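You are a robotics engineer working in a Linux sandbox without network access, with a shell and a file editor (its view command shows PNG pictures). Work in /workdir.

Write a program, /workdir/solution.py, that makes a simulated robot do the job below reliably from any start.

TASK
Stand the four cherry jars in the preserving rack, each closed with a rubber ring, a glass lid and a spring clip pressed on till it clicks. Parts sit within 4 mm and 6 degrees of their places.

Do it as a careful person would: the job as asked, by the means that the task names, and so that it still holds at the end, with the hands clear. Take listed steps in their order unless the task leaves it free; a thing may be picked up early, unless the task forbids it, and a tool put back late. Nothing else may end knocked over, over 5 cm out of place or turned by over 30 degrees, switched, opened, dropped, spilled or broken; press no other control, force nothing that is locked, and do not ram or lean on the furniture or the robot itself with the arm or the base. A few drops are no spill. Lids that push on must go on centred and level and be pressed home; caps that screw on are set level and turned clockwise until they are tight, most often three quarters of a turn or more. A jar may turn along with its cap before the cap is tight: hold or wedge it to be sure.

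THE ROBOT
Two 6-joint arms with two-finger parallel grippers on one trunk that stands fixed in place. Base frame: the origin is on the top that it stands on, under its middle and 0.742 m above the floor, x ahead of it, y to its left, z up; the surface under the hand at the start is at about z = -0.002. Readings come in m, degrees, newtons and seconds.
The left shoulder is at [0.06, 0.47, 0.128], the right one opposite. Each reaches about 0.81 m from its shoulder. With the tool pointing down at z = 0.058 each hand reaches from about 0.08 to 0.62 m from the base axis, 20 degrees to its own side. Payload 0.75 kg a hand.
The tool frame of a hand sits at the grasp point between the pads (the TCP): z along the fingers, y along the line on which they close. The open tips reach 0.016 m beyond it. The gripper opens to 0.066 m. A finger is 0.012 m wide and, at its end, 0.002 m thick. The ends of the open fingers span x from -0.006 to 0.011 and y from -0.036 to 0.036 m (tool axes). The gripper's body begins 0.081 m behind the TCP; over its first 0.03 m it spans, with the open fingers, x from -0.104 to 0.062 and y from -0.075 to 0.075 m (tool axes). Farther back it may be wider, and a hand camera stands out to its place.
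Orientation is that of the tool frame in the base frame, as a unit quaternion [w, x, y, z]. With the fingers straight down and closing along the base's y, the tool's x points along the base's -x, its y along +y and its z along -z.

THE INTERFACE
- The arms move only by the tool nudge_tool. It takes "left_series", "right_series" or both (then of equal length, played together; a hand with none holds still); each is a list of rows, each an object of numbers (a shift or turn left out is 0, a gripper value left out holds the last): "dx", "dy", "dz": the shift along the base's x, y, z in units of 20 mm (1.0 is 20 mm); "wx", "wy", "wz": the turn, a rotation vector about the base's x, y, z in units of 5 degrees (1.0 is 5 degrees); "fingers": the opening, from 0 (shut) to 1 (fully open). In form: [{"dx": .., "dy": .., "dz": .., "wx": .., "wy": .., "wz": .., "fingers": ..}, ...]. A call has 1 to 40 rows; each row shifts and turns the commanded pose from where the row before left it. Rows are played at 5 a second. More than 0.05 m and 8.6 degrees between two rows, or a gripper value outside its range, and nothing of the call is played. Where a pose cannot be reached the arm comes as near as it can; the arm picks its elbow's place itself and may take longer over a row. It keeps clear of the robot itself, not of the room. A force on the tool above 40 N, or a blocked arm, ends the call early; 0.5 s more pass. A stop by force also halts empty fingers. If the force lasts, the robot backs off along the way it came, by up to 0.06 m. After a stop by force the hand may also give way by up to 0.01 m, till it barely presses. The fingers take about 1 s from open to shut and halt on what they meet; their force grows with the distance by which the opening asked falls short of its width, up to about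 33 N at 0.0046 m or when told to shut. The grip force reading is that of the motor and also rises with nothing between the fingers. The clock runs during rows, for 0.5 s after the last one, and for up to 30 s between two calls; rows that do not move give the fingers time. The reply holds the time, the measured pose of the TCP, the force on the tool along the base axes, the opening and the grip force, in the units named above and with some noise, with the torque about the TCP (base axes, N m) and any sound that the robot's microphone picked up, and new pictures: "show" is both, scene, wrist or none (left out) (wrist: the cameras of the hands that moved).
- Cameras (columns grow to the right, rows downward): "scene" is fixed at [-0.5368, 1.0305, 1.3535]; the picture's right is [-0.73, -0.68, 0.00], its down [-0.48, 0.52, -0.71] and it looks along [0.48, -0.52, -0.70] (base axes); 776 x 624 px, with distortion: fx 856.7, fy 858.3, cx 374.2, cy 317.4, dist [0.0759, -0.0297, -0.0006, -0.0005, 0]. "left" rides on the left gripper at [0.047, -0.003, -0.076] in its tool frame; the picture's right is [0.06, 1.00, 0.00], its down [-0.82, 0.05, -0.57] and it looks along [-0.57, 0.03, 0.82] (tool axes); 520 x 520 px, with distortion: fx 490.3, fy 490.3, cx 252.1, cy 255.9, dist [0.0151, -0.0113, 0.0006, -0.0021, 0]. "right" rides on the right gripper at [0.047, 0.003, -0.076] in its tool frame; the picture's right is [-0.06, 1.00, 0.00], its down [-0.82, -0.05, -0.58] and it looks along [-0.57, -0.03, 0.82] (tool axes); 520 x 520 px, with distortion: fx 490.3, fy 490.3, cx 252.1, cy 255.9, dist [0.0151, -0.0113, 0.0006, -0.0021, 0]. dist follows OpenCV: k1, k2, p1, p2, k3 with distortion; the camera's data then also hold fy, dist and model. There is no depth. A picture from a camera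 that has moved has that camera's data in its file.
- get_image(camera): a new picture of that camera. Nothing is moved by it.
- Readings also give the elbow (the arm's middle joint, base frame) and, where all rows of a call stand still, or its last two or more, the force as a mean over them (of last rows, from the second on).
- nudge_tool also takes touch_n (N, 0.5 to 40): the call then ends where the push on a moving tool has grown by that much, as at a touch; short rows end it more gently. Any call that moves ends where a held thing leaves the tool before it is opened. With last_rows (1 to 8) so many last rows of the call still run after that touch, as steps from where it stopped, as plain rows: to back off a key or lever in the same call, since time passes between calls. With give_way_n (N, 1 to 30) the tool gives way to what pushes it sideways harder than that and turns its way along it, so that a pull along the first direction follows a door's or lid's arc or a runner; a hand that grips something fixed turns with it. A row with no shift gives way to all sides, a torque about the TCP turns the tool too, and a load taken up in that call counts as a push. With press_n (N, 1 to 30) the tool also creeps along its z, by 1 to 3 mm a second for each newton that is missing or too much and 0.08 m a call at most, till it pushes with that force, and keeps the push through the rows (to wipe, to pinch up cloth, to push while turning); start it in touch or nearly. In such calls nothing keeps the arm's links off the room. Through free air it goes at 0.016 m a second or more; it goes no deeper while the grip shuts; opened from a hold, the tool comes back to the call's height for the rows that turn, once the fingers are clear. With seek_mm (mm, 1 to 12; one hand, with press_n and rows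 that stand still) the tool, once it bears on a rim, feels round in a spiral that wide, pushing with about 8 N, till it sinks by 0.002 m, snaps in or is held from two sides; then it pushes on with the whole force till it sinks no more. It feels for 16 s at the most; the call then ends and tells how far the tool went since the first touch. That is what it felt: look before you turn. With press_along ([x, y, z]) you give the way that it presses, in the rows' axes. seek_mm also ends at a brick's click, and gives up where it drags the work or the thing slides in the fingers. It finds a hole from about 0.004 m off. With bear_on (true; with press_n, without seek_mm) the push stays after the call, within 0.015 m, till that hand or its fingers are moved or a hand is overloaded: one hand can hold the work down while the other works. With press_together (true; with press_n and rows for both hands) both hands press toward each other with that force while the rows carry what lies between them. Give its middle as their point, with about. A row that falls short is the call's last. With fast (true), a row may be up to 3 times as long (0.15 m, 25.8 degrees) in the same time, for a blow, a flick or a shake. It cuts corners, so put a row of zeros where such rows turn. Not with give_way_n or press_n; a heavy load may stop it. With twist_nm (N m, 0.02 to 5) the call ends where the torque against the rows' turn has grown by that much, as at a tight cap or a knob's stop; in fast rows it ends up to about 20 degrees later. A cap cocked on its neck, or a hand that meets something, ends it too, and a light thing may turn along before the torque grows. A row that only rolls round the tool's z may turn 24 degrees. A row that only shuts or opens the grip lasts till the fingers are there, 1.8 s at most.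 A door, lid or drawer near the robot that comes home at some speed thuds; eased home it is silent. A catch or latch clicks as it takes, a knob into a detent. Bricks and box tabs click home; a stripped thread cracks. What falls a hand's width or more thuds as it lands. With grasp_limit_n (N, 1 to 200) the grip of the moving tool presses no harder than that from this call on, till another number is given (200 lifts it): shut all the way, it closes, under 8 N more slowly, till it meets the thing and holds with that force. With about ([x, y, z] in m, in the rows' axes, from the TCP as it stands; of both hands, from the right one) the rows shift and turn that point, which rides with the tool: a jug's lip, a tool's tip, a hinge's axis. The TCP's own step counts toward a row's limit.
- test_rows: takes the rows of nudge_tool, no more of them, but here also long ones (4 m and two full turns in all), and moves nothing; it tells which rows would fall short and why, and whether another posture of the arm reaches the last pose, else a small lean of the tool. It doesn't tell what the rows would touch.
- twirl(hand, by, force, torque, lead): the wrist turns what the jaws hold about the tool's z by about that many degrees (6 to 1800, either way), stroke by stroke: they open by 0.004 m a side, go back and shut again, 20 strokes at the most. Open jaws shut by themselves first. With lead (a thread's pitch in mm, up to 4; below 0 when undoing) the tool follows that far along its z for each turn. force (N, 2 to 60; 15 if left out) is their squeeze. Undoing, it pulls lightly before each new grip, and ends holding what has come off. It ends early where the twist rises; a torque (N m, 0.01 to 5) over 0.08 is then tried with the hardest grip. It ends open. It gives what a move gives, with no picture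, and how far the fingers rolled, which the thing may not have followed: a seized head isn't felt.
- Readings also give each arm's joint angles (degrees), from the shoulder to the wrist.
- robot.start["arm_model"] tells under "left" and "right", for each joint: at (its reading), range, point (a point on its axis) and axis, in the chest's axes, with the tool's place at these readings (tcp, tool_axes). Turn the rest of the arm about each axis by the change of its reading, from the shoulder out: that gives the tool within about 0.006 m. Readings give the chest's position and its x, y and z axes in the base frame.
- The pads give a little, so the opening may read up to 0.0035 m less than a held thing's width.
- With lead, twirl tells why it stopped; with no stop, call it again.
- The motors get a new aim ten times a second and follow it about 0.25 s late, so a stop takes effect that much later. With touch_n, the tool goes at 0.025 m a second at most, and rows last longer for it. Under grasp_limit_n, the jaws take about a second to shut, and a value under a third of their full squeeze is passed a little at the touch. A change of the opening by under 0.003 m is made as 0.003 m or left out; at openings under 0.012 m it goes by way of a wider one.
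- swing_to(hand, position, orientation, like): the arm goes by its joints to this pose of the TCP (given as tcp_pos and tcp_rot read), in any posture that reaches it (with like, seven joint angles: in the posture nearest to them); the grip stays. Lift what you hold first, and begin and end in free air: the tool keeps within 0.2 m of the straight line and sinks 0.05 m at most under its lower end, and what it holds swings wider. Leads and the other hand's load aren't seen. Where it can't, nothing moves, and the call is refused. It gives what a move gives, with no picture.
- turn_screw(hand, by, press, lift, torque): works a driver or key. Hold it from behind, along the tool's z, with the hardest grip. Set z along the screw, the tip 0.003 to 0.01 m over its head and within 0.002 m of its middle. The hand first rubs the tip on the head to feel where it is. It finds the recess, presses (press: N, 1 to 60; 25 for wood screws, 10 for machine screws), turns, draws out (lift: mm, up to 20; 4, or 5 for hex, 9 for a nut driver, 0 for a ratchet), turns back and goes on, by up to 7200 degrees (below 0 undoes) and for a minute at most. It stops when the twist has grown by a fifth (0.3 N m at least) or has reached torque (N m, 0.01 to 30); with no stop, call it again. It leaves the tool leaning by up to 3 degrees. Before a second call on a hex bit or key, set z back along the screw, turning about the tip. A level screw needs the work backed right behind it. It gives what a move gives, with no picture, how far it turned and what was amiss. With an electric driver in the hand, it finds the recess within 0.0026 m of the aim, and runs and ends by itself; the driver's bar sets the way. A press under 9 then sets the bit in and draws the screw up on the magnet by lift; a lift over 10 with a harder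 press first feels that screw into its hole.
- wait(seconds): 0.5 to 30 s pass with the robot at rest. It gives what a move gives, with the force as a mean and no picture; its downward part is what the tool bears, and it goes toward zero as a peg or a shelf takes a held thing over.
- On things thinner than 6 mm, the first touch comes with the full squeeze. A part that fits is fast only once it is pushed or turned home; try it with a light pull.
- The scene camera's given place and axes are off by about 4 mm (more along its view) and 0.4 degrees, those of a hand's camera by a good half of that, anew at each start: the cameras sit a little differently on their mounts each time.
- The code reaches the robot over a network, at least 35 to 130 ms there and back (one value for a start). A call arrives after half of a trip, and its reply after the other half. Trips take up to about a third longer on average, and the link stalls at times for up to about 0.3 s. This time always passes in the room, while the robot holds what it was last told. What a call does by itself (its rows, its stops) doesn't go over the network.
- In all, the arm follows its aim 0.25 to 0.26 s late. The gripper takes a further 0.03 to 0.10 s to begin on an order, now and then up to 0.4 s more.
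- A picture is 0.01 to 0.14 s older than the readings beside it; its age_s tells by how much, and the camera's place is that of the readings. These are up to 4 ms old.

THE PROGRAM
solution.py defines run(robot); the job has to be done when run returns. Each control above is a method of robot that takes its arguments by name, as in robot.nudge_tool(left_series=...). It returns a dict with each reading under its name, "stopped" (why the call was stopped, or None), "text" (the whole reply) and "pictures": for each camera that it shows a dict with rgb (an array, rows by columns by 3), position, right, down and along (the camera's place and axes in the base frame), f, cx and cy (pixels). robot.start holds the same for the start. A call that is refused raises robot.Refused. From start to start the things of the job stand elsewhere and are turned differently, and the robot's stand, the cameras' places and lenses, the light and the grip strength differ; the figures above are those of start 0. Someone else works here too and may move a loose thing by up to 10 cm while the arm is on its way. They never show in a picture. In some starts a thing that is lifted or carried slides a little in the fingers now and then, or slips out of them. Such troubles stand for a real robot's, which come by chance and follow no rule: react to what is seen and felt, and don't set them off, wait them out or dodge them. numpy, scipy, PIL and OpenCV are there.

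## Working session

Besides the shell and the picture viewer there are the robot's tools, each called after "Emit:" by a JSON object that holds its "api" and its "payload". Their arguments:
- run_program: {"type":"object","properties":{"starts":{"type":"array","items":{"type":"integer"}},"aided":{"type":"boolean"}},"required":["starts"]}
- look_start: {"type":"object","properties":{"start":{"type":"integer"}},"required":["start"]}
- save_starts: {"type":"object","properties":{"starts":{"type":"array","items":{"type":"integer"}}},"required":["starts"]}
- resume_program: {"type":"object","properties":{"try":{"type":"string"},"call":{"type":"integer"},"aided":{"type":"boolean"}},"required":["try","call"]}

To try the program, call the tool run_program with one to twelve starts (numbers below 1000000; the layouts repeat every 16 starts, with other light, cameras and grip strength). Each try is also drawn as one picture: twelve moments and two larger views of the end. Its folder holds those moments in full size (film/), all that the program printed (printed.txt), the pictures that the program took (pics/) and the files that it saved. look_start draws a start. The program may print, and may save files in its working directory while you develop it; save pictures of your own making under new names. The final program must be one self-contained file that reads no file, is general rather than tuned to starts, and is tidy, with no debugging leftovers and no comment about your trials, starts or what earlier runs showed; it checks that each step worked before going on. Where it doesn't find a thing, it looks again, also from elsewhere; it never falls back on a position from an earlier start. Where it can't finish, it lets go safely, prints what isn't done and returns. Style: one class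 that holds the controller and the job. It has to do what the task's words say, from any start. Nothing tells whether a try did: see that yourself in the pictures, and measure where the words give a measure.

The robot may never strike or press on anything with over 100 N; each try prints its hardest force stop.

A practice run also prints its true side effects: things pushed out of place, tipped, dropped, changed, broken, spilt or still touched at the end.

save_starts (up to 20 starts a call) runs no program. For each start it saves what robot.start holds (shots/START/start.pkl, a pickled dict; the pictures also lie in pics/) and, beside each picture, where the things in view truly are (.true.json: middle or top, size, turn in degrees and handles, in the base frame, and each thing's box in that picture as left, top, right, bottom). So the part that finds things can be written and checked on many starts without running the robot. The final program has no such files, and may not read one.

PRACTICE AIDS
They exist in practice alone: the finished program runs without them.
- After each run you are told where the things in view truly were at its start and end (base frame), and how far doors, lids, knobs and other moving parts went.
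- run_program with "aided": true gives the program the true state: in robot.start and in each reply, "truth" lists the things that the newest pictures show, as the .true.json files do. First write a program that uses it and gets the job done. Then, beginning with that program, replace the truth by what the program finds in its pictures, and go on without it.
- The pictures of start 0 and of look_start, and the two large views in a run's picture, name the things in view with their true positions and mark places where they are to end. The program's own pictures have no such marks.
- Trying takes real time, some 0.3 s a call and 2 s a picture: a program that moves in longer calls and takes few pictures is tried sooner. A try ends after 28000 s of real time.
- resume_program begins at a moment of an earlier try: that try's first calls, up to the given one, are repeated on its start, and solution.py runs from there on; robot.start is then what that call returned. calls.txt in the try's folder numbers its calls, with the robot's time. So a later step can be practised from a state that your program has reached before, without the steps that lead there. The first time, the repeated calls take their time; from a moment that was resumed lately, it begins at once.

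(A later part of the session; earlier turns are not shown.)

```bash
cd /workdir && ls -la . src exp tmp && cat build.sh && cat src/a_geom.py
```

```text
.:
total 84
drwxr-xr-x 10 agent agent  4096 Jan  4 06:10 .
drwxr-xr-x 22 root  root   4096 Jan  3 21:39 ..
drwxr-xr-x  2 agent agent  4096 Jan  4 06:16 __pycache__
-rwxr-xr-x  1 agent agent   187 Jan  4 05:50 build.sh
drwxr-xr-x  2 agent agent  4096 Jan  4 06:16 exp
drwxr-xr-x  2 agent agent  4096 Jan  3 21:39 pics
drwxr-xr-x 21 agent agent  4096 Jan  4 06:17 runs
drwxr-xr-x 18 agent agent  4096 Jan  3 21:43 shots
-rw-r--r--  1 agent agent 35010 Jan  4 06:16 solution.py
drwxr-xr-x  2 agent agent  4096 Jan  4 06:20 src
drwxr-xr-x  3 agent agent  4096 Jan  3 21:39 start0
drwxr-xr-x  2 agent agent  4096 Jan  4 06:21 tmp

exp:
total 40
drwxr-xr-x  2 agent agent 4096 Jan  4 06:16 .
drwxr-xr-x 10 agent agent 4096 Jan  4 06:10 ..
-rw-r--r--  1 agent agent 3969 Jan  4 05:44 base.py
-rw-r--r--  1 agent agent 1469 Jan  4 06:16 dbg.py
-rw-r--r--  1 agent agent 1639 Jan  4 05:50 e1.py
-rw-r--r--  1 agent agent 3850 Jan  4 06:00 e2.py
-rw-r--r--  1 agent agent 4088 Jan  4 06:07 e3.py
-rw-r--r--  1 agent agent  468 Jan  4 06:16 e4.py
-rw-r--r--  1 agent agent 3623 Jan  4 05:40 vis.py
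-rw-r--r--  1 agent agent 3886 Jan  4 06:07 x7.py

src:
total 56
drwxr-xr-x  2 agent agent  4096 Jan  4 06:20 .
drwxr-xr-x 10 agent agent  4096 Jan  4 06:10 ..
-rw-r--r--  1 agent agent  7025 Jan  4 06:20 a_geom.py
-rw-r--r--  1 agent agent  6517 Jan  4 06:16 b_view.py
-rw-r--r--  1 agent agent 12207 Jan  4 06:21 c_fit.py
-rw-r--r--  1 agent agent  2478 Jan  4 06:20 e_room.py
-rw-r--r--  1 agent agent  2918 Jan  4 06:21 f_parts.py
-rw-r--r--  1 agent agent  9537 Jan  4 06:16 m_ctl.py

tmp:
total 46740
drwxr-xr-x  2 agent agent     4096 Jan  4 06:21 .
drwxr-xr-x 10 agent agent     4096 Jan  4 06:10 ..
-rw-r--r--  1 agent agent 30858574 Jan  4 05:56 V7.pkl
-rw-r--r--  1 agent agent      724 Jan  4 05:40 an1.py
-rw-r--r--  1 agent agent     1757 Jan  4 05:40 an2.py
-rw-r--r--  1 agent agent      790 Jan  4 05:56 an3.py
-rw-r--r--  1 agent agent     2431 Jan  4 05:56 an4.py
-rw-r--r--  1 agent agent     2303 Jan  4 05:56 an5.py
-rw-r--r--  1 agent agent     1109 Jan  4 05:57 an6.py
-rw-r--r--  1 agent agent    28703 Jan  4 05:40 cal7.pkl
-rw-r--r--  1 agent agent     1435 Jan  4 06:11 ed.py
-rw-r--r--  1 agent agent     2224 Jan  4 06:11 g1.py
-rw-r--r--  1 agent agent     1244 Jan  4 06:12 g2.py
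-rw-r--r--  1 agent agent     2506 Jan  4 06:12 g3.py
-rw-r--r--  1 agent agent      705 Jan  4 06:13 g4.py
-rw-r--r--  1 agent agent      549 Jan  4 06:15 g5.py
-rw-r--r--  1 agent agent     2156 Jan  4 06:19 lib.py
-rw-r--r--  1 agent agent  1566889 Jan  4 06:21 m.png
-rw-r--r--  1 agent agent  3825526 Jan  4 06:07 m2.png
-rw-r--r--  1 agent agent      776 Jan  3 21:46 mont.py
-rw-r--r--  1 agent agent     1149 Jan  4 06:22 o1
-rw-r--r--  1 agent agent     1113 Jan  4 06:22 o2
-rw-r--r--  1 agent agent     1149 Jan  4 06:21 s1.py
-rw-r--r--  1 agent agent     1036 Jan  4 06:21 s2.py
-rw-r--r--  1 agent agent  2948905 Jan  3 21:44 sc0.png
-rw-r--r--  1 agent agent  2759257 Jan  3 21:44 sc1.png
-rw-r--r--  1 agent agent  2877209 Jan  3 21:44 sc2.png
-rw-r--r--  1 agent agent  2897688 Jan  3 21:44 sc3.png
-rw-r--r--  1 agent agent     1059 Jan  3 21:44 survey.py
#!/bin/bash
cd /workdir
cat src/[a-y]_*.py > solution.py
if [ -n "$1" ]; then cat exp/dbg.py "$1" >> solution.py; else cat src/z_*.py >> solution.py; fi
python3 -m py_compile solution.py
"""Stands four cherry jars in the preserving rack and closes each with ring, lid and clip."""

from itertools import product
from types import SimpleNamespace as Record

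import cv2
import numpy as np
from scipy import ndimage
from scipy.spatial import cKDTree
from scipy.spatial.transform import Rotation

HANDS = ("left", "right")
OTHER = {"left": "right", "right": "left"}
SIDE = {"left": 1, "right": -1}
UP = np.array([0.0, 0.0, 1.0])


# ---------------------------------------------------------------- poses (4 x 4, m and degrees)

def pose(position=(0, 0, 0), turn=(0, 0, 0)):
    """A pose from a position and a rotation vector or matrix."""
    turn = np.asarray(turn, float)
    result = np.eye(4)
    result[:3, :3] = turn if turn.ndim == 2 else cv2.Rodrigues(np.radians(turn))[0]
    result[:3, 3] = position
    return result


def turned(x=0.0, y=0.0, z=0.0):
    return pose(turn=(x, y, z))


def inverse(frame):
    return pose(-frame[:3, 3] @ frame[:3, :3], frame[:3, :3].T)


def apply(frame, points):
    return np.asarray(points) @ frame[:3, :3].T + frame[:3, 3]


def turn_between(start, end):
    """The rotation vector, in the outer axes, that takes one orientation to another."""
    return Rotation.from_matrix(end[:3, :3] @ start[:3, :3].T).as_rotvec(degrees=True)


def blend(start, end, share):
    turn = pose(turn=share * turn_between(start, end))
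    return pose(start[:3, 3] + share * (end[:3, 3] - start[:3, 3]), (turn @ start)[:3, :3])


def length(vectors):
    return np.linalg.norm(vectors, axis=-1)


def unit(vectors):
    return np.asarray(vectors) / np.maximum(length(vectors), 1e-12)[..., None]


def angle(first, second):
    return np.degrees(np.arccos(np.clip(unit(first) @ unit(second), -1, 1)))


def descend(misfit, values, rounds, outlier=3.0, trusted=0):
    """Gauss-Newton; misfits past the first `trusted` count less once they exceed `outlier`."""
    for _ in range(rounds):
        misses = misfit(values)
        slopes = np.column_stack([misfit(values + nudge) - misses
                                  for nudge in np.eye(len(values)) * 1e-3]) * 1e3
        weights = 1 / (1 + (misses / outlier) ** 2)
        weights[:trusted] = 1
        normal = slopes.T * weights
        values = values - np.linalg.solve(normal @ slopes + 1e-6 * np.eye(len(values)), normal @ misses)
    return values


def box_points(*spans, step=20):
    """Points that fill a box whose spans are given in mm."""
    return np.array(list(product(*(np.linspace(low, high, int(np.ceil((high - low) / step)) + 1)
                                   for low, high in spans)))) / 1000


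def downward(position, yaw=0.0, lean=0.0):
    """A tool pointing down whose camera faces `yaw`; `lean` swings the tips that way."""
    return pose(position, (0, 0, yaw)) @ turned(y=180 - lean)


# ---------------------------------------------------------------- arm model

def make_arm(model, chest):
    """Link lengths and joint ranges from the robot's own description; no errors known yet."""
    points = np.array(model["point"]) + chest
    upper = points[3] - points[1]
    return Record(
        shoulder=points[1],
        links=(length(upper), length(points[5] - points[3]), length(model["tcp"] + chest - points[5])),
        crank=90 - angle(upper, np.cross(model["axis"][1], UP)) - model["at"][1],
        limits=np.delete(model["range"], 2, axis=0),
        errors=np.zeros(len(ERROR_SPREAD)))


SOFTNESS = np.array([0.0, 0.203, 0.117, 0.8, 0.5, 0.0])
PLAY = np.array([0.15, 0.70, 0.22, 0.12, 0.19, 0.16])
PLAY_PER_NM = 0.06
# Joint offsets, base shift (mm) and tilt, camera shift (mm) and turn.
ERROR_SPREAD = np.array([1.5] * 6 + [2.5] * 3 + [0.4] * 2 + [2.0] * 3 + [0.3] * 3)


def link_frames(arm, joints):
    """Poses of the upper arm, forearm, wrist and tool."""
    waist, shoulder, elbow, roll, pitch, twist = joints
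    upper = pose(arm.shoulder, (0, 0, waist)) @ turned(y=shoulder + arm.crank)
    fore = upper @ pose((0, 0, arm.links[0]), (0, elbow - arm.crank, 0))
    wrist = fore @ pose((0, 0, arm.links[1]), (0, 0, roll)) @ turned(y=pitch)
    return upper, fore, wrist, wrist @ pose((0, 0, arm.links[2]), (0, 0, twist))


def tool_pose(arm, joints):
    return link_frames(arm, joints)[3]


def joints_for(arm, tool):
    """Elbow-up joint angles for a tool pose; the elbow comes out straight if it is too far."""
    upper, fore, hand = arm.links
    wrist = tool[:3, 3] - hand * tool[:3, 2] - arm.shoulder
    span = np.clip(length(wrist), 0.02, upper + fore - 1e-9)
    waist = np.degrees(np.arctan2(wrist[1], wrist[0]))
    slope = angle(wrist, UP)
    first = slope - np.degrees(np.arccos((upper ** 2 + span ** 2 - fore ** 2) / (2 * upper * span)))
    second = slope + np.degrees(np.arccos((fore ** 2 + span ** 2 - upper ** 2) / (2 * fore * span)))
    rest = turned(y=-second) @ turned(z=-waist) @ tool
    last = np.degrees([np.arctan2(rest[1, 2], rest[0, 2]), np.arccos(np.clip(rest[2, 2], -1, 1)),
                       np.arctan2(rest[2, 1], -rest[2, 0])])
    return np.array([waist, first - arm.crank, second - first + arm.crank, *last])


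def joint_torques(arm, joints, loads):
    """Joint torques from loads, each (link, point on the link, force in the base axes)."""
    frames = link_frames(arm, joints)
    upper, fore, wrist, tool = frames
    axes = np.array([UP, upper[:3, 1], fore[:3, 1], fore[:3, 2], wrist[:3, 1], tool[:3, 2]])
    pivots = np.array([frame[:3, 3] for frame in (upper, upper, fore, wrist, wrist, wrist)])
    torques = np.zeros(6)
    for link, point, force in loads:
        moments = np.cross(apply(frames[link], point) - pivots, force)
        count = (2, 4, 5, 6)[link]
        torques[:count] += (axes * moments).sum(1)[:count]
    return torques


def weight_torques(arm, joints, load=0.0):
    return joint_torques(arm, joints, [
        (0, (0, 0, 0.2), -7.8 * UP), (1, (0, 0, 0.15), -7.4 * UP),
        (3, (-0.012, 0, -0.11), -7.4 * UP), (3, (0, 0, 0), -load * UP)])


def base_error(arm):
    return pose(arm.shoulder + arm.errors[6:9] / 1000, (*arm.errors[9:11], 0)) @ pose(-arm.shoulder)


def true_tool(arm, joints):
    """Where the tool really is at these joint readings."""
    return base_error(arm) @ tool_pose(arm, joints + arm.errors[:6])


def readings_for(arm, tool):
    """The joint readings at which the tool really has this pose."""
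    return joints_for(arm, inverse(base_error(arm)) @ tool) - arm.errors[:6]


def joint_room(arm, tool):
    """Degrees to the nearest joint end, straight elbow or straight wrist."""
    joints = readings_for(arm, tool)
    bend = joints[2] + min(arm.errors[2], 0) - arm.crank
    return min(*(joints - arm.limits[:, 0]), *(arm.limits[:, 1] - joints), (bend - 10) / 2, joints[4] - 12)


def lead_pose(arm, joints, sense, load=0.0):
    """The command at which soft joints with friction, moving in `sense`, get to `joints`."""
    torques = weight_torques(arm, joints, load)
    return tool_pose(arm, joints - SOFTNESS * torques + sense * (PLAY + PLAY_PER_NM * abs(torques)))
```

```bash
cd /workdir && cat src/b_view.py src/c_fit.py
```

```text
# ---------------------------------------------------------------- pictures

def make_view(picture):
    """An undistorted picture with its lens and the camera pose that the robot reports."""
    lens = np.array([[picture["f"], 0, picture["cx"]],
                     [0, picture.get("fy", picture["f"]), picture["cy"]], [0, 0, 1]])
    axes = np.column_stack([picture["right"], picture["down"], picture["along"]])
    rgb = cv2.undistort(np.ascontiguousarray(picture["rgb"], np.uint8), lens,
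                        np.array(picture.get("dist", np.zeros(5)), float))
    return Record(rgb=rgb, lens=lens,
                  pose=pose(picture["position"], Rotation.from_matrix(axes).as_matrix()))


def true_camera(arm, joints, camera):
    """Where a hand camera that is reported at `camera` really is."""
    mount = inverse(tool_pose(arm, joints)) @ camera
    return true_tool(arm, joints) @ mount @ pose(arm.errors[11:14] / 1000, arm.errors[14:])


def project(view, points):
    seen = apply(inverse(view.pose), points) @ view.lens.T
    return seen[..., :2] / np.maximum(seen[..., 2:], 1e-3)


def rays(view, pixels):
    flat = (np.asarray(pixels, float) - view.lens[:2, 2]) / view.lens[[0, 1], [0, 1]]
    return unit(flat @ view.pose[:3, :2].T + view.pose[:3, 2])


def on_level(view, pixels, height):
    """The points at a given height that lie behind these pixels."""
    along = rays(view, pixels)
    return view.pose[:3, 3] + along * (height - view.pose[2, 3]) / np.minimum(along[..., 2:], -0.05)


def sample(image, pixels, outside=0):
    pixels = np.asarray(pixels, np.float32)
    grid = pixels if pixels.ndim == 3 else pixels[None]
    values = cv2.remap(image, grid, None, cv2.INTER_LINEAR, borderValue=(outside,) * 3)
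    return values if pixels.ndim == 3 else values[0]


def level_grid(middle, half, step):
    """A square of points on a level plane; columns run along x and rows along y."""
    ticks = np.arange(-half, half, step)
    return np.stack([*np.meshgrid(ticks, ticks), np.zeros((len(ticks),) * 2)], -1) + middle


# ---------------------------------------------------------------- the rack and its holes

HOLE_PITCH = 0.076 / 6
COLLAR_OFFSET = 0.043


def dark_dots(view, middle, half=0.15, step=0.0005):
    """Places of hole-sized dark dots on the level plane round `middle`."""
    grid = level_grid(middle, half, step)
    grey = np.log(sample(view.rgb.astype(np.float32).mean(2), project(view, grid)) + 8)
    size = 2.6
    smooth = cv2.GaussianBlur(grey, (0, 0), size)
    xx, yy, xy = (cv2.Sobel(smooth, -1, *order) * size ** 2 / 4 for order in ((2, 0), (0, 2), (1, 1)))
    both = xx + yy
    weaker = both / 2 - np.hypot((xx - yy) / 2, xy)
    peaks = (weaker == ndimage.maximum_filter(weaker, 9)) & (weaker > 0.05) & (weaker > 0.383 * both)
    row, column = np.array(np.nonzero(peaks[1:-1, 1:-1])) + 1
    dots = grid[row, column]
    for axis, (down, right) in enumerate(((0, 1), (1, 0))):
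        after, before = both[row + down, column + right], both[row - down, column - right]
        bend = np.maximum(2 * both[row, column] - after - before, 1e-6)
        dots[:, axis] += step * np.clip((after - before) / (2 * bend), -1, 1)
    return dots


def is_hole(cells):
    from_collar = length(np.abs(cells) * HOLE_PITCH - COLLAR_OFFSET)
    ring = (cells ** 2).sum(-1)
    return (ring > 0) & (ring <= 45) & ((from_collar < 0.025) | (from_collar > 0.031))


def grow_lattice(dots):
    """Which of the dots lie on one square lattice, and their cells on it."""
    pairs = cKDTree(dots).query_pairs(1.2 * HOLE_PITCH, output_type="ndarray")
    steps = dots[pairs[:, 0]] - dots[pairs[:, 1]]
    apart = length(steps) > 0.82 * HOLE_PITCH
    best = np.zeros(len(dots), bool), dots
    if apart.sum() < 8:
        return best
    turn = np.angle(np.exp(4j * np.arctan2(steps[apart, 1], steps[apart, 0])).sum(), deg=True) / 4
    axes = turned(z=turn)[:2, :2] / np.median(length(steps[apart]))
    flat = np.column_stack([dots, np.ones(len(dots))])
    for seed in np.argsort(-np.bincount(pairs[apart].ravel()))[:8]:
        cells = (dots - dots[seed]) @ axes
        for radius in (2.3, 3.5, 5, 8, 14, 14):
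            on = (length(cells - cells.round()) < (0.22 if radius < 10 else 0.1)) & (length(cells) < radius)
            if on.sum() < 5:
                break
            warp = cv2.findHomography(dots[on], cells[on].round())[0] if radius > 4 and on.sum() > 15 else None
            if warp is None:
                cells = flat @ np.linalg.lstsq(flat[on], cells[on].round(), rcond=None)[0]
            else:
                cells = cv2.perspectiveTransform(dots[None], warp)[0]
        if on.sum() == len(np.unique(cells[on].round(), axis=0)) > best[0].sum():
            best = on, cells.round()
    return best


def plate_pose(view, cells, pixels, guess):
    """The rack's pose from matched holes, and how many of them agree with it."""
    points = np.column_stack([cells * HOLE_PITCH, np.zeros(len(cells))])
    start = inverse(view.pose) @ guess
    turn, shift = cv2.Rodrigues(start[:3, :3])[0], start[:3, 3:].copy()
    for _ in range(3):
        if len(points) < 6:
            return guess, 0
        _, turn, shift = cv2.solvePnP(points, pixels, view.lens, None, turn, shift, True)
        misses = length(cv2.projectPoints(points, turn, shift, view.lens, None)[0][:, 0] - pixels)
        keep = misses < max(2.5 * np.median(misses), 0.2)
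        points, pixels = points[keep], pixels[keep]
    return view.pose @ pose(shift.ravel(), np.degrees(turn.ravel())), int((misses < 0.6).sum())


def find_rack(view, middle):
    """The pose of the rack's plate, with x most nearly ahead, if its holes show near `middle`."""
    dots = dark_dots(view, middle)
    if len(dots) < 20:
        return None
    on, cells = grow_lattice(dots[:, :2])
    if on.sum() < 20:
        return None
    dots, cells = dots[on], cells[on]
    second, first = sorted((is_hole(cells + shift).sum(), shift)
                           for shift in product(range(-7, 8), repeat=2))[-2:]
    cells = cells + first[1]
    flat = np.column_stack([cells, np.ones(len(cells))])
    ahead, _, centre = np.linalg.lstsq(flat, dots, rcond=None)[0]
    guess = pose(centre, (0, 0, np.degrees(np.arctan2(ahead[1], ahead[0]))))
    real = is_hole(cells)
    found, count = plate_pose(view, cells[real], project(view, dots[real]), guess)
    if count < 18 or angle(found[:3, 2], UP) > 12:
        return None
    return Record(pose=found, sure=count >= 35 and first[0] - second[0] >= 4)


# ---------------------------------------------------------------- outlines fitted to pictures

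FINGER = np.array([(-1, 0, 16), (9, 0, 16), (-1, 3, 16), (9, 3, 16), (-22, 0, -50), (23, 0, -50),
                   (23, 32, -50), (-30, 0, -80), (20, 0, -70), (20, 80, -60), (-40, 80, -80)]) / 1000


def edge_keys(pixels, normals):
    """Places and directions of edges as points whose distance counts both."""
    x, y = normals.T
    return np.column_stack([pixels, 5 * (x * x - y * y), 10 * x * y])


def find_edges(view):
    """Adds the picture's sharp edges, and where it is not hidden by the fingers."""
    free = np.zeros(view.rgb.shape[:2], np.uint8)
    free[1:-1, 1:-1] = 1
    for side in (1, -1):
        corners = project(view, apply(view.tool, (FINGER + (0, view.gap / 2, 0)) * (1, side, 1)))
        cv2.fillConvexPoly(free, cv2.convexHull(corners.astype(np.int32)), 0)
    view.free = cv2.erode(free, np.ones((9, 9), np.uint8))
    channels = np.sqrt(view.rgb + np.float32(10)) @ np.float32([[1, 1.5, 0.8], [1, -1.5, 0.8], [1, 0, -1.6]])
    smooth = cv2.GaussianBlur(channels, (0, 0), 1.0)
    dx, dy = cv2.Scharr(smooth, -1, 1, 0), cv2.Scharr(smooth, -1, 0, 1)
    doubled = np.dstack([(dx * dx - dy * dy).sum(2), 2 * (dx * dy).sum(2)])
    strength = np.sqrt(length(doubled))
    doubled = cv2.GaussianBlur(doubled, (0, 0), 1.2)
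    turn = np.arctan2(doubled[..., 1], doubled[..., 0]) / 2
    normals = np.dstack([np.cos(turn), np.sin(turn)])
    pixels = np.indices(turn.shape)[::-1].transpose(1, 2, 0)
    after, before, beyond, short = (sample(strength, pixels + k * normals) for k in (1, -1, 3.5, -3.5))
    sharp = strength - 1.3 * np.minimum(beyond, short) > 1.5 * np.percentile(strength, 35)
    keep = (strength > after) & (strength >= before) & sharp & (view.free > 0)
    _, labels, stats, _ = cv2.connectedComponentsWithStats(keep.astype(np.uint8))
    keep &= stats[labels, cv2.CC_STAT_AREA] >= 7
    shift = (after - before) / (2 * np.maximum(2 * strength - after - before, 1e-6))
    view.edges, view.normals = (pixels + normals * shift[..., None])[keep], normals[keep]
    view.tree, view.maps = cKDTree(edge_keys(view.edges, view.normals)), {}


def round_shape(middle, rims, walls=()):
    """The outline of a round part as a function of the eye's place, from measures in mm.

    A rim is (radius, height, side, face): it shows where the wall on that side of it, or the
    face that looks that way, is turned to the eye. A wall is (radius, height) of both its ends.
    The part's origin lies at the height `middle`.
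    """
    turns = np.linspace(0, 2 * np.pi, 48, endpoint=False)
    out = np.tile(np.column_stack([np.cos(turns), np.sin(turns), 0 * turns]), (len(rims), 1))
    radius, height, side, face = np.repeat(rims, len(turns), axis=0).T
    points, tangents = (radius[:, None] * out + (height[:, None] - middle) * UP) / 1000, np.cross(UP, out)
    levels = [np.linspace(wall[:2], wall[2:], int((wall[3] - wall[1]) / 3) + 1) for wall in walls]
    radii, heights = (np.vstack(levels + [np.zeros((0, 2))]) - (0, middle)).T / 1000

    def outline(eye):
        shows = (side * ((eye - points) * out).sum(1) > 0) | (face * (eye[2] - points[:, 2]) >= 0)
        aside = np.arccos(np.minimum(radii / (length(eye[:2]) + 1e-9), 1))
        spots = np.r_[radii * np.exp(1j * aside), radii * np.exp(-1j * aside)] * np.exp(
            1j * np.arctan2(eye[1], eye[0]))
        flanks = np.column_stack([spots.real, spots.imag, np.tile(heights, 2)])[np.tile(aside, 2) > 0.9]
        return np.vstack([points[shows], flanks]), np.vstack([tangents[shows], 0 * flanks + UP])

    return outline


def strip_shape(half_profile, width, thickness):
    """The outline of a bent strip; its middle line lies in x and z, mirrored about x = 0 (mm)."""
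    line = np.vstack([np.array(half_profile)[::-1] * (-1, 1), half_profile]) / 1000
    line = np.insert(line, 1, 0, axis=1)
    runs, across = np.diff(line, axis=0), np.array([0, width / 2000, 0])
    faces = unit(np.cross(runs, across))
    points, tangents, skins, rims = [], [], [], []
    for start, run, face in zip(line, runs, faces):
        count = int(round(length(run) / 0.003))
        for step, side, skin in product(range(count), (1, -1), (1, -1)):
            points.append(start + run * (step + 0.5) / count + side * across + skin * face * thickness / 2000)
            tangents.append(unit(run))
            skins.append(skin * face)
            rims.append(side * across)
    for corner, share in product((0, 1, 2, 3, -4, -3, -2, -1), np.linspace(-0.7, 0.7, 4)):
        face = faces[corner] * np.sign(faces[corner] @ line[corner])
        points.append(line[corner] + share * across + face * thickness / 2000)
        tangents.append(unit(across))
        skins.append(face)
        rims.append(-face if corner in (0, -1) else UP)
    points, tangents, skins, rims = map(np.array, (points, tangents, skins, rims))

    def outline(eye):
        sight = eye - points
        share = ((line[:-1] * faces).sum(1) - points @ faces.T) / (sight @ faces.T + 1e-12)
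        hits = points[:, None] + share[..., None] * sight[:, None] - line[:-1]
        along = (hits * runs).sum(2) / (runs ** 2).sum(1)
        hidden = ((share > 0) & (abs(along - 0.5) < 0.5) & (abs(hits[..., 1]) < across[1])).any(1)
        shows = ~hidden & (((sight * skins).sum(1) > 0) | ((sight * rims).sum(1) > 0))
        return points[shows], tangents[shows]

    return outline


def match_outline(outline, view, frame):
    """For the outline's points in view: pixels off the nearest edge, across it and in all, and
    how the first changes as the part shifts (per mm) and turns (per degree) in the base axes."""
    points, tangents = outline(apply(inverse(frame), view.pose[:3, 3]))
    points, tangents = apply(frame, points), tangents @ frame[:3, :3].T
    pixels = project(view, points)
    shows = sample(view.free, pixels) > 0
    points, tangents, pixels = points[shows], tangents[shows], pixels[shows]
    sight = points - view.pose[:3, 3]
    planes = np.cross(sight, tangents)
    normals = planes @ view.pose[:3, :2]
    slopes = planes * (view.lens[0, 0] / (length(normals) * (sight @ view.pose[:3, 2]) + 1e-12))[:, None]
    normals = unit(normals)
    distances, nearest = view.tree.query(edge_keys(pixels, normals), distance_upper_bound=30)
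    offsets = ((np.vstack([view.edges, (0, 0)])[nearest] - pixels) * normals).sum(1)
    return offsets, distances, np.hstack([slopes / 1000, np.radians(np.cross(points - frame[:3, 3], slopes))])


def fit_outline(outline, views, frame, spread, start=None, reaches=(8, 6, 4, 3, 2, 2, 1.5, 1.5, 1, 1)):
    """The pose near `frame` at which the outline lies on edges, and the share of it that does.

    `spread` tells how far it may be from `frame`, in mm along and degrees about the base axes.
    """
    found, stiffness = frame if start is None else start, 10 / np.square(spread)
    for reach in reaches:
        offsets, distances, slopes = map(np.concatenate, zip(*(match_outline(outline, view, found)
                                                               for view in views)))
        pull = slopes.T / (1 + (distances / reach) ** 2) ** 2
        astray = np.r_[(found - frame)[:3, 3] * 1000, turn_between(frame, found)]
        step = np.linalg.solve(pull @ slopes + np.diag(stiffness * reach), pull @ offsets - stiffness * reach * astray)
        found = pose(found[:3, 3] + step[:3] / 1000, (pose(turn=step[3:]) @ found)[:3, :3])
    return found, np.exp(-(distances / 1.6) ** 2).sum() / max(len(distances), 40 * len(views))


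def card_outline(eye):
    """The foot and the sides of the leaning instruction card."""
    across, slope, share = np.array([0, 1, 0]), np.array([0.5, 0, 0.866]), np.linspace(0, 1, 30)[:, None]
    points = [(share - 0.5) * 0.42 * across] + [share * 0.16 * slope + side * across for side in (0.21, -0.21)]
    return np.vstack(points), np.repeat([across, slope, slope], len(share), axis=0)


DIRECTIONS = 12
RED, ORANGE, GREEN, FREE = range(DIRECTIONS, DIRECTIONS + 4)


def direction(normals):
    return np.arctan2(normals[:, 1], normals[:, 0]) / np.pi * DIRECTIONS


def evidence(view, longest):
    """Half-size maps of how near an edge of each direction lies, of the tints and of the free part.

    Straight edges that would be over `longest` metres long on the table are left out.
    """
    if longest not in view.maps:
        free = view.free[::2, ::2]
        blank = np.ones((DIRECTIONS, *free.shape), np.uint8)
        column, row = (view.edges.T / 2 + 0.5).astype(int)
        for rounding in (np.floor, np.ceil):
            blank[rounding(direction(view.normals)).astype(int) % DIRECTIONS, row, column] = 0
        lines = cv2.HoughLinesP(1 - blank.min(0), 1, np.pi / 360, 30, maxLineGap=2,
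                                minLineLength=longest * view.lens[0, 0] / view.pose[2, 3] / 2)
        for x0, y0, x1, y1 in [] if lines is None else lines[:, 0].tolist():
            for plane in direction(np.array([[y1 - y0, x0 - x1]])).round().astype(int) + (-1, 0, 1):
                cv2.line(blank[plane % DIRECTIONS], (x0, y0), (x1, y1), 1, 2)
        slack = np.clip(0.8 / view.pose[2, 3], 2.2, 5)
        near = np.exp(-(np.array([cv2.distanceTransform(plane, cv2.DIST_L2, 3) for plane in blank]) / slack) ** 2)
        near -= 0.8 * cv2.blur(near.mean(0), (7, 7))
        red, green, blue = np.log(cv2.blur(view.rgb, (3, 3))[::2, ::2] + 6.0).transpose(2, 0, 1)
        tints = [(red - green > 0.6) & (green - blue < 0.3 * (red - green)),
                 (red - green > 0.38) & (green - blue > 0.15) & (red > 4.5),
                 (2 * green - red - blue > 0.1) & (red - blue < 0.32)]
        view.maps[longest] = np.float32([*near, *tints, free]) * free
    return view.maps[longest]


def tally(kind, view, frame, shifts):
    """For each shift of a pose: edge evidence, outline points in view, tinted points, those in view."""
    maps = evidence(view, kind.longest)
    points, tangents = kind.outline(apply(inverse(frame), view.pose[:3, 3]))
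    points = apply(frame, np.vstack([points, kind.tinted])) - view.pose[:3, 3]
    count = len(tangents)
    normals = np.cross(points[:count], tangents @ frame[:3, :3].T) @ view.pose[:3, :2]
    planes = np.r_[direction(normals).round() % DIRECTIONS, [kind.tint] * len(kind.tinted)].astype(int)
    lens = view.lens @ view.pose[:3, :3].T
    seen = np.float32(lens @ points.T)[:, :, None] + np.float32(lens @ shifts.T)[:, None]
    column, row = (seen[:2] / np.maximum(2 * seen[2], 1e-3) + 0.5).astype(np.int32)
    cells = row.clip(0, maps.shape[1] - 1) * maps.shape[2] + column.clip(0, maps.shape[2] - 1)
    found, free = maps.take(cells + planes[:, None] * maps[0].size), maps[FREE].take(cells)
    return np.array([found[:count].sum(0), free[:count].sum(0), found[count:].sum(0), free[count:].sum(0)])


def in_sight(views, frame, radius=0.02):
    """The views that show most of a place from near enough."""
    points = frame[:3, 3] + radius * np.vstack([np.eye(3), -np.eye(3)])
    return [view for view in views if length((view.pose - frame)[:3, 3]) < 0.56
            and sample(view.free, project(view, points)).sum() >= 4]


def likeness(kind, views, frame, shifts=np.zeros((1, 3))):
    """How well edges and tint suit a part at each shift of a pose."""
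    edges, count, tinted, patches = sum(tally(kind, view, frame, shifts) for view in views)
    return edges / (count + 25) * np.minimum(0.3 + 1.4 * (tinted + 0.01) / (patches + 0.01), 1)


def candidates(kind, views, places):
    """Rough poses of a kind of part within 4 cm of places on the table, likeliest first."""
    shifts, found = level_grid((0, 0, 0), 0.04, 0.004).reshape(-1, 3) + (0.002, 0.002, 0), []
    for place in places:
        seeing = in_sight(views, pose(place + 0.015 * UP))
        for stance in kind.stances if seeing else ():
            scores = likeness(kind, seeing, pose(place) @ stance, shifts)
            for _ in range(2):
                best = scores.argmax()
                found.append((scores[best], pose(place + shifts[best]) @ stance))
                scores[length(shifts - shifts[best]) < 0.03] = 0
    return sorted(found, key=lambda entry: -entry[0])
```

```bash
cd /workdir && cat src/e_room.py src/f_parts.py
```

```text
# ---------------------------------------------------------------- room round the gripper

PAD = np.array([0.0038, 0.0, 0.016])
CAMERA_AT = np.array([0.047, 0.0, -0.076])
OPEN = 0.066
BOARD = 0.008


GRIPPER = np.vstack([box_points((-30, 30), (-75, 75), (-105, -81), step=24),
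                     box_points((41, 63), (-11, 11), (-94, -72), step=22),
                     box_points((-116, -50), (-23, 23), (-138, -92), step=23),
                     box_points((-38, 22), (-30, 30), (-230, -120), step=30)])


def finger_points(gap):
    depth = np.arange(0, 0.09, 0.011)[:, None]
    inner = [PAD + (x, gap / 2, 0) + depth * (slope, 0, -1) for x, slope in ((-0.005, -0.33), (0.005, 0.21))]
    points = np.vstack(inner + [PAD + (0, gap / 2 + 0.002, 0) + depth * (slope, 0.31, -1) for slope in (-0.2, 0.1)])
    return np.vstack([points, points * (1, -1, 1)])


def clearance(points, posts, card):
    """The least distance from points to upright cylinders (x, y, radius, top) and to the card."""
    aside = length(points[:, None, :2] - posts[:, :2]) - posts[:, 2]
    behind, across, height = apply(inverse(card), points).T
    from_card = np.max([0.5 * height - 0.87 * behind, abs(across) - 0.215, height - 0.265], axis=0)
    return min(np.maximum(aside, points[:, 2:] - posts[:, 3]).min(), from_card.min())


def viewpoint(target, distance, yaw, lean=0.0, roll=0.0):
    """A tool pose whose camera has `target` a little above the middle of its picture."""
    tool = downward((0, 0, 0), yaw, lean) @ turned(x=roll)
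    return pose(target - apply(tool, CAMERA_AT + distance * unit([-0.45, 0, 0.89]))) @ tool


def raised(frame, height):
    return pose(height * UP) @ frame


def nearest_joints(arm, tool):
    """Joint readings that come near a pose while keeping off joint ends and straight limbs."""
    low, high = (arm.limits + (3, -3)).T
    low[[2, 4]] = arm.crank + 14, 12
    return np.clip(readings_for(arm, tool), low, high)


def bearing(arm, point):
    return np.degrees(np.arctan2(*(point - arm.shoulder)[1::-1]))


def straight_path(arm, start, goal, step=0.03):
    count = int(max(length((goal - start)[:3, 3]) / step, length(turn_between(start, goal)) / 7)) + 1
    return [nearest_joints(arm, blend(start, goal, (k + 1) / count)) for k in range(count)]


def joint_path(first, last):
    """Joint readings from first to last, three to a row."""
    return list(np.linspace(first, last, 3 * int(max(abs(last - first) / (4, 4, 6, 8, 8, 8)) + 1) + 1))


# ---------------------------------------------------------------- the parts

def circle(radius, height, count=12):
    return np.array([apply(turned(z=360 * k / count), (radius, 0, height)) for k in range(count)]) / 1000


def stances(height, roll, span=0):
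    """Poses in which a part rests with its middle `height` mm up, turned through `span` degrees."""
    return [pose((0, 0, height / 1000), (0, 0, yaw)) @ turned(x=roll) for yaw in range(0, max(span, 1), 12)]


JAR = Record(
    name="jar", longest=0.085, tint=RED, tinted=np.vstack([circle(12, -15, 6), circle(12, 0, 6)]),
    outline=round_shape(36.5, [(29, 64, 1, 1), (29, 58, 1, -1), (26.4, 52, 0, 0), (26.4, 58, 1, -1),
                               (25.4, 4.4, 1, -1), (24.5, 0, 0, -1), (18.5, 73, 0, 1)], [(25.4, 6, 26.4, 50)]),
    hull=np.vstack([circle(26, -36.5), circle(26, -5), circle(29, 27), circle(20, 36.5)]),
    stances=stances(36.5, 0) + stances(27, 86, 360))
RING = Record(
    name="ring", longest=0.085, tint=ORANGE, tinted=circle(25.3, 1.2),
    outline=round_shape(1.2, [(28.5, 2.4, 1, 1), (22, 2.4, -1, 1), (28.5, 0, 1, -1), (22, 0, -1, -1)]),
    hull=np.vstack([circle(28.5, -1.2), circle(28.5, 1.2)]),
    stances=stances(1.2, 0) + stances(21, 0))
LID = Record(
    name="lid", longest=0.085, tint=GREEN, tinted=circle(14, 5),
    outline=round_shape(6, [(29, 10.8, 1, 1), (28, 12, 1, 1), (29, 0, 1, -1), (22.3, 1, -1, -1),
                            (22.3, 6.6, -1, -1)], [(29, 1, 29, 10)]),
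    hull=np.vstack([circle(29, -6), circle(29, 6)]),
    stances=stances(6, 0))
CLIP = Record(
    name="clip", longest=0.085, tint=FREE, tinted=np.zeros((1, 3)),
    outline=strip_shape([(7, 10.7), (17.4, 13.3), (28.1, 13.3), (30.8, 9.8), (30.7, -8.7), (33.2, -13.6)], 14.2, 1.4),
    hull=box_points((-33, 33), (-7, 7), (-14, 14), step=28),
    stances=stances(7, 90, 360) + stances(14, 0, 180) + stances(14, 180, 180))
CARD = Record(longest=9, tint=FREE, tinted=np.zeros((1, 3)), outline=card_outline,
              stances=[turned(z=yaw) for yaw in np.arange(-18, 19, 1.5)])


def posts_for(kind, frame):
    return []


def find_parts(kind, views, places, most):
    """Poses and scores of up to `most` parts of a kind near these places, best first."""
    tried, found = [], []
    for _, frame in candidates(kind, views, places):
        if len(tried) < 8 * most and sum(length((frame - other)[:2, 3]) < 0.04 for other in tried) < 4:
            tried.append(frame)
    for frame in tried:
        seeing = in_sight(views, frame)
        if seeing:
            frame, share = fit_outline(kind.outline, seeing, frame, (15, 15, 6, 8, 8, 15))
            found.append((share * likeness(kind, seeing, frame)[0], frame, share))
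    kept = []
    for entry in sorted(found, key=lambda entry: -entry[0]):
        if all(length((entry[1] - other[1])[:2, 3]) > 0.035 for other in kept):
            kept.append(entry)
    return kept
```

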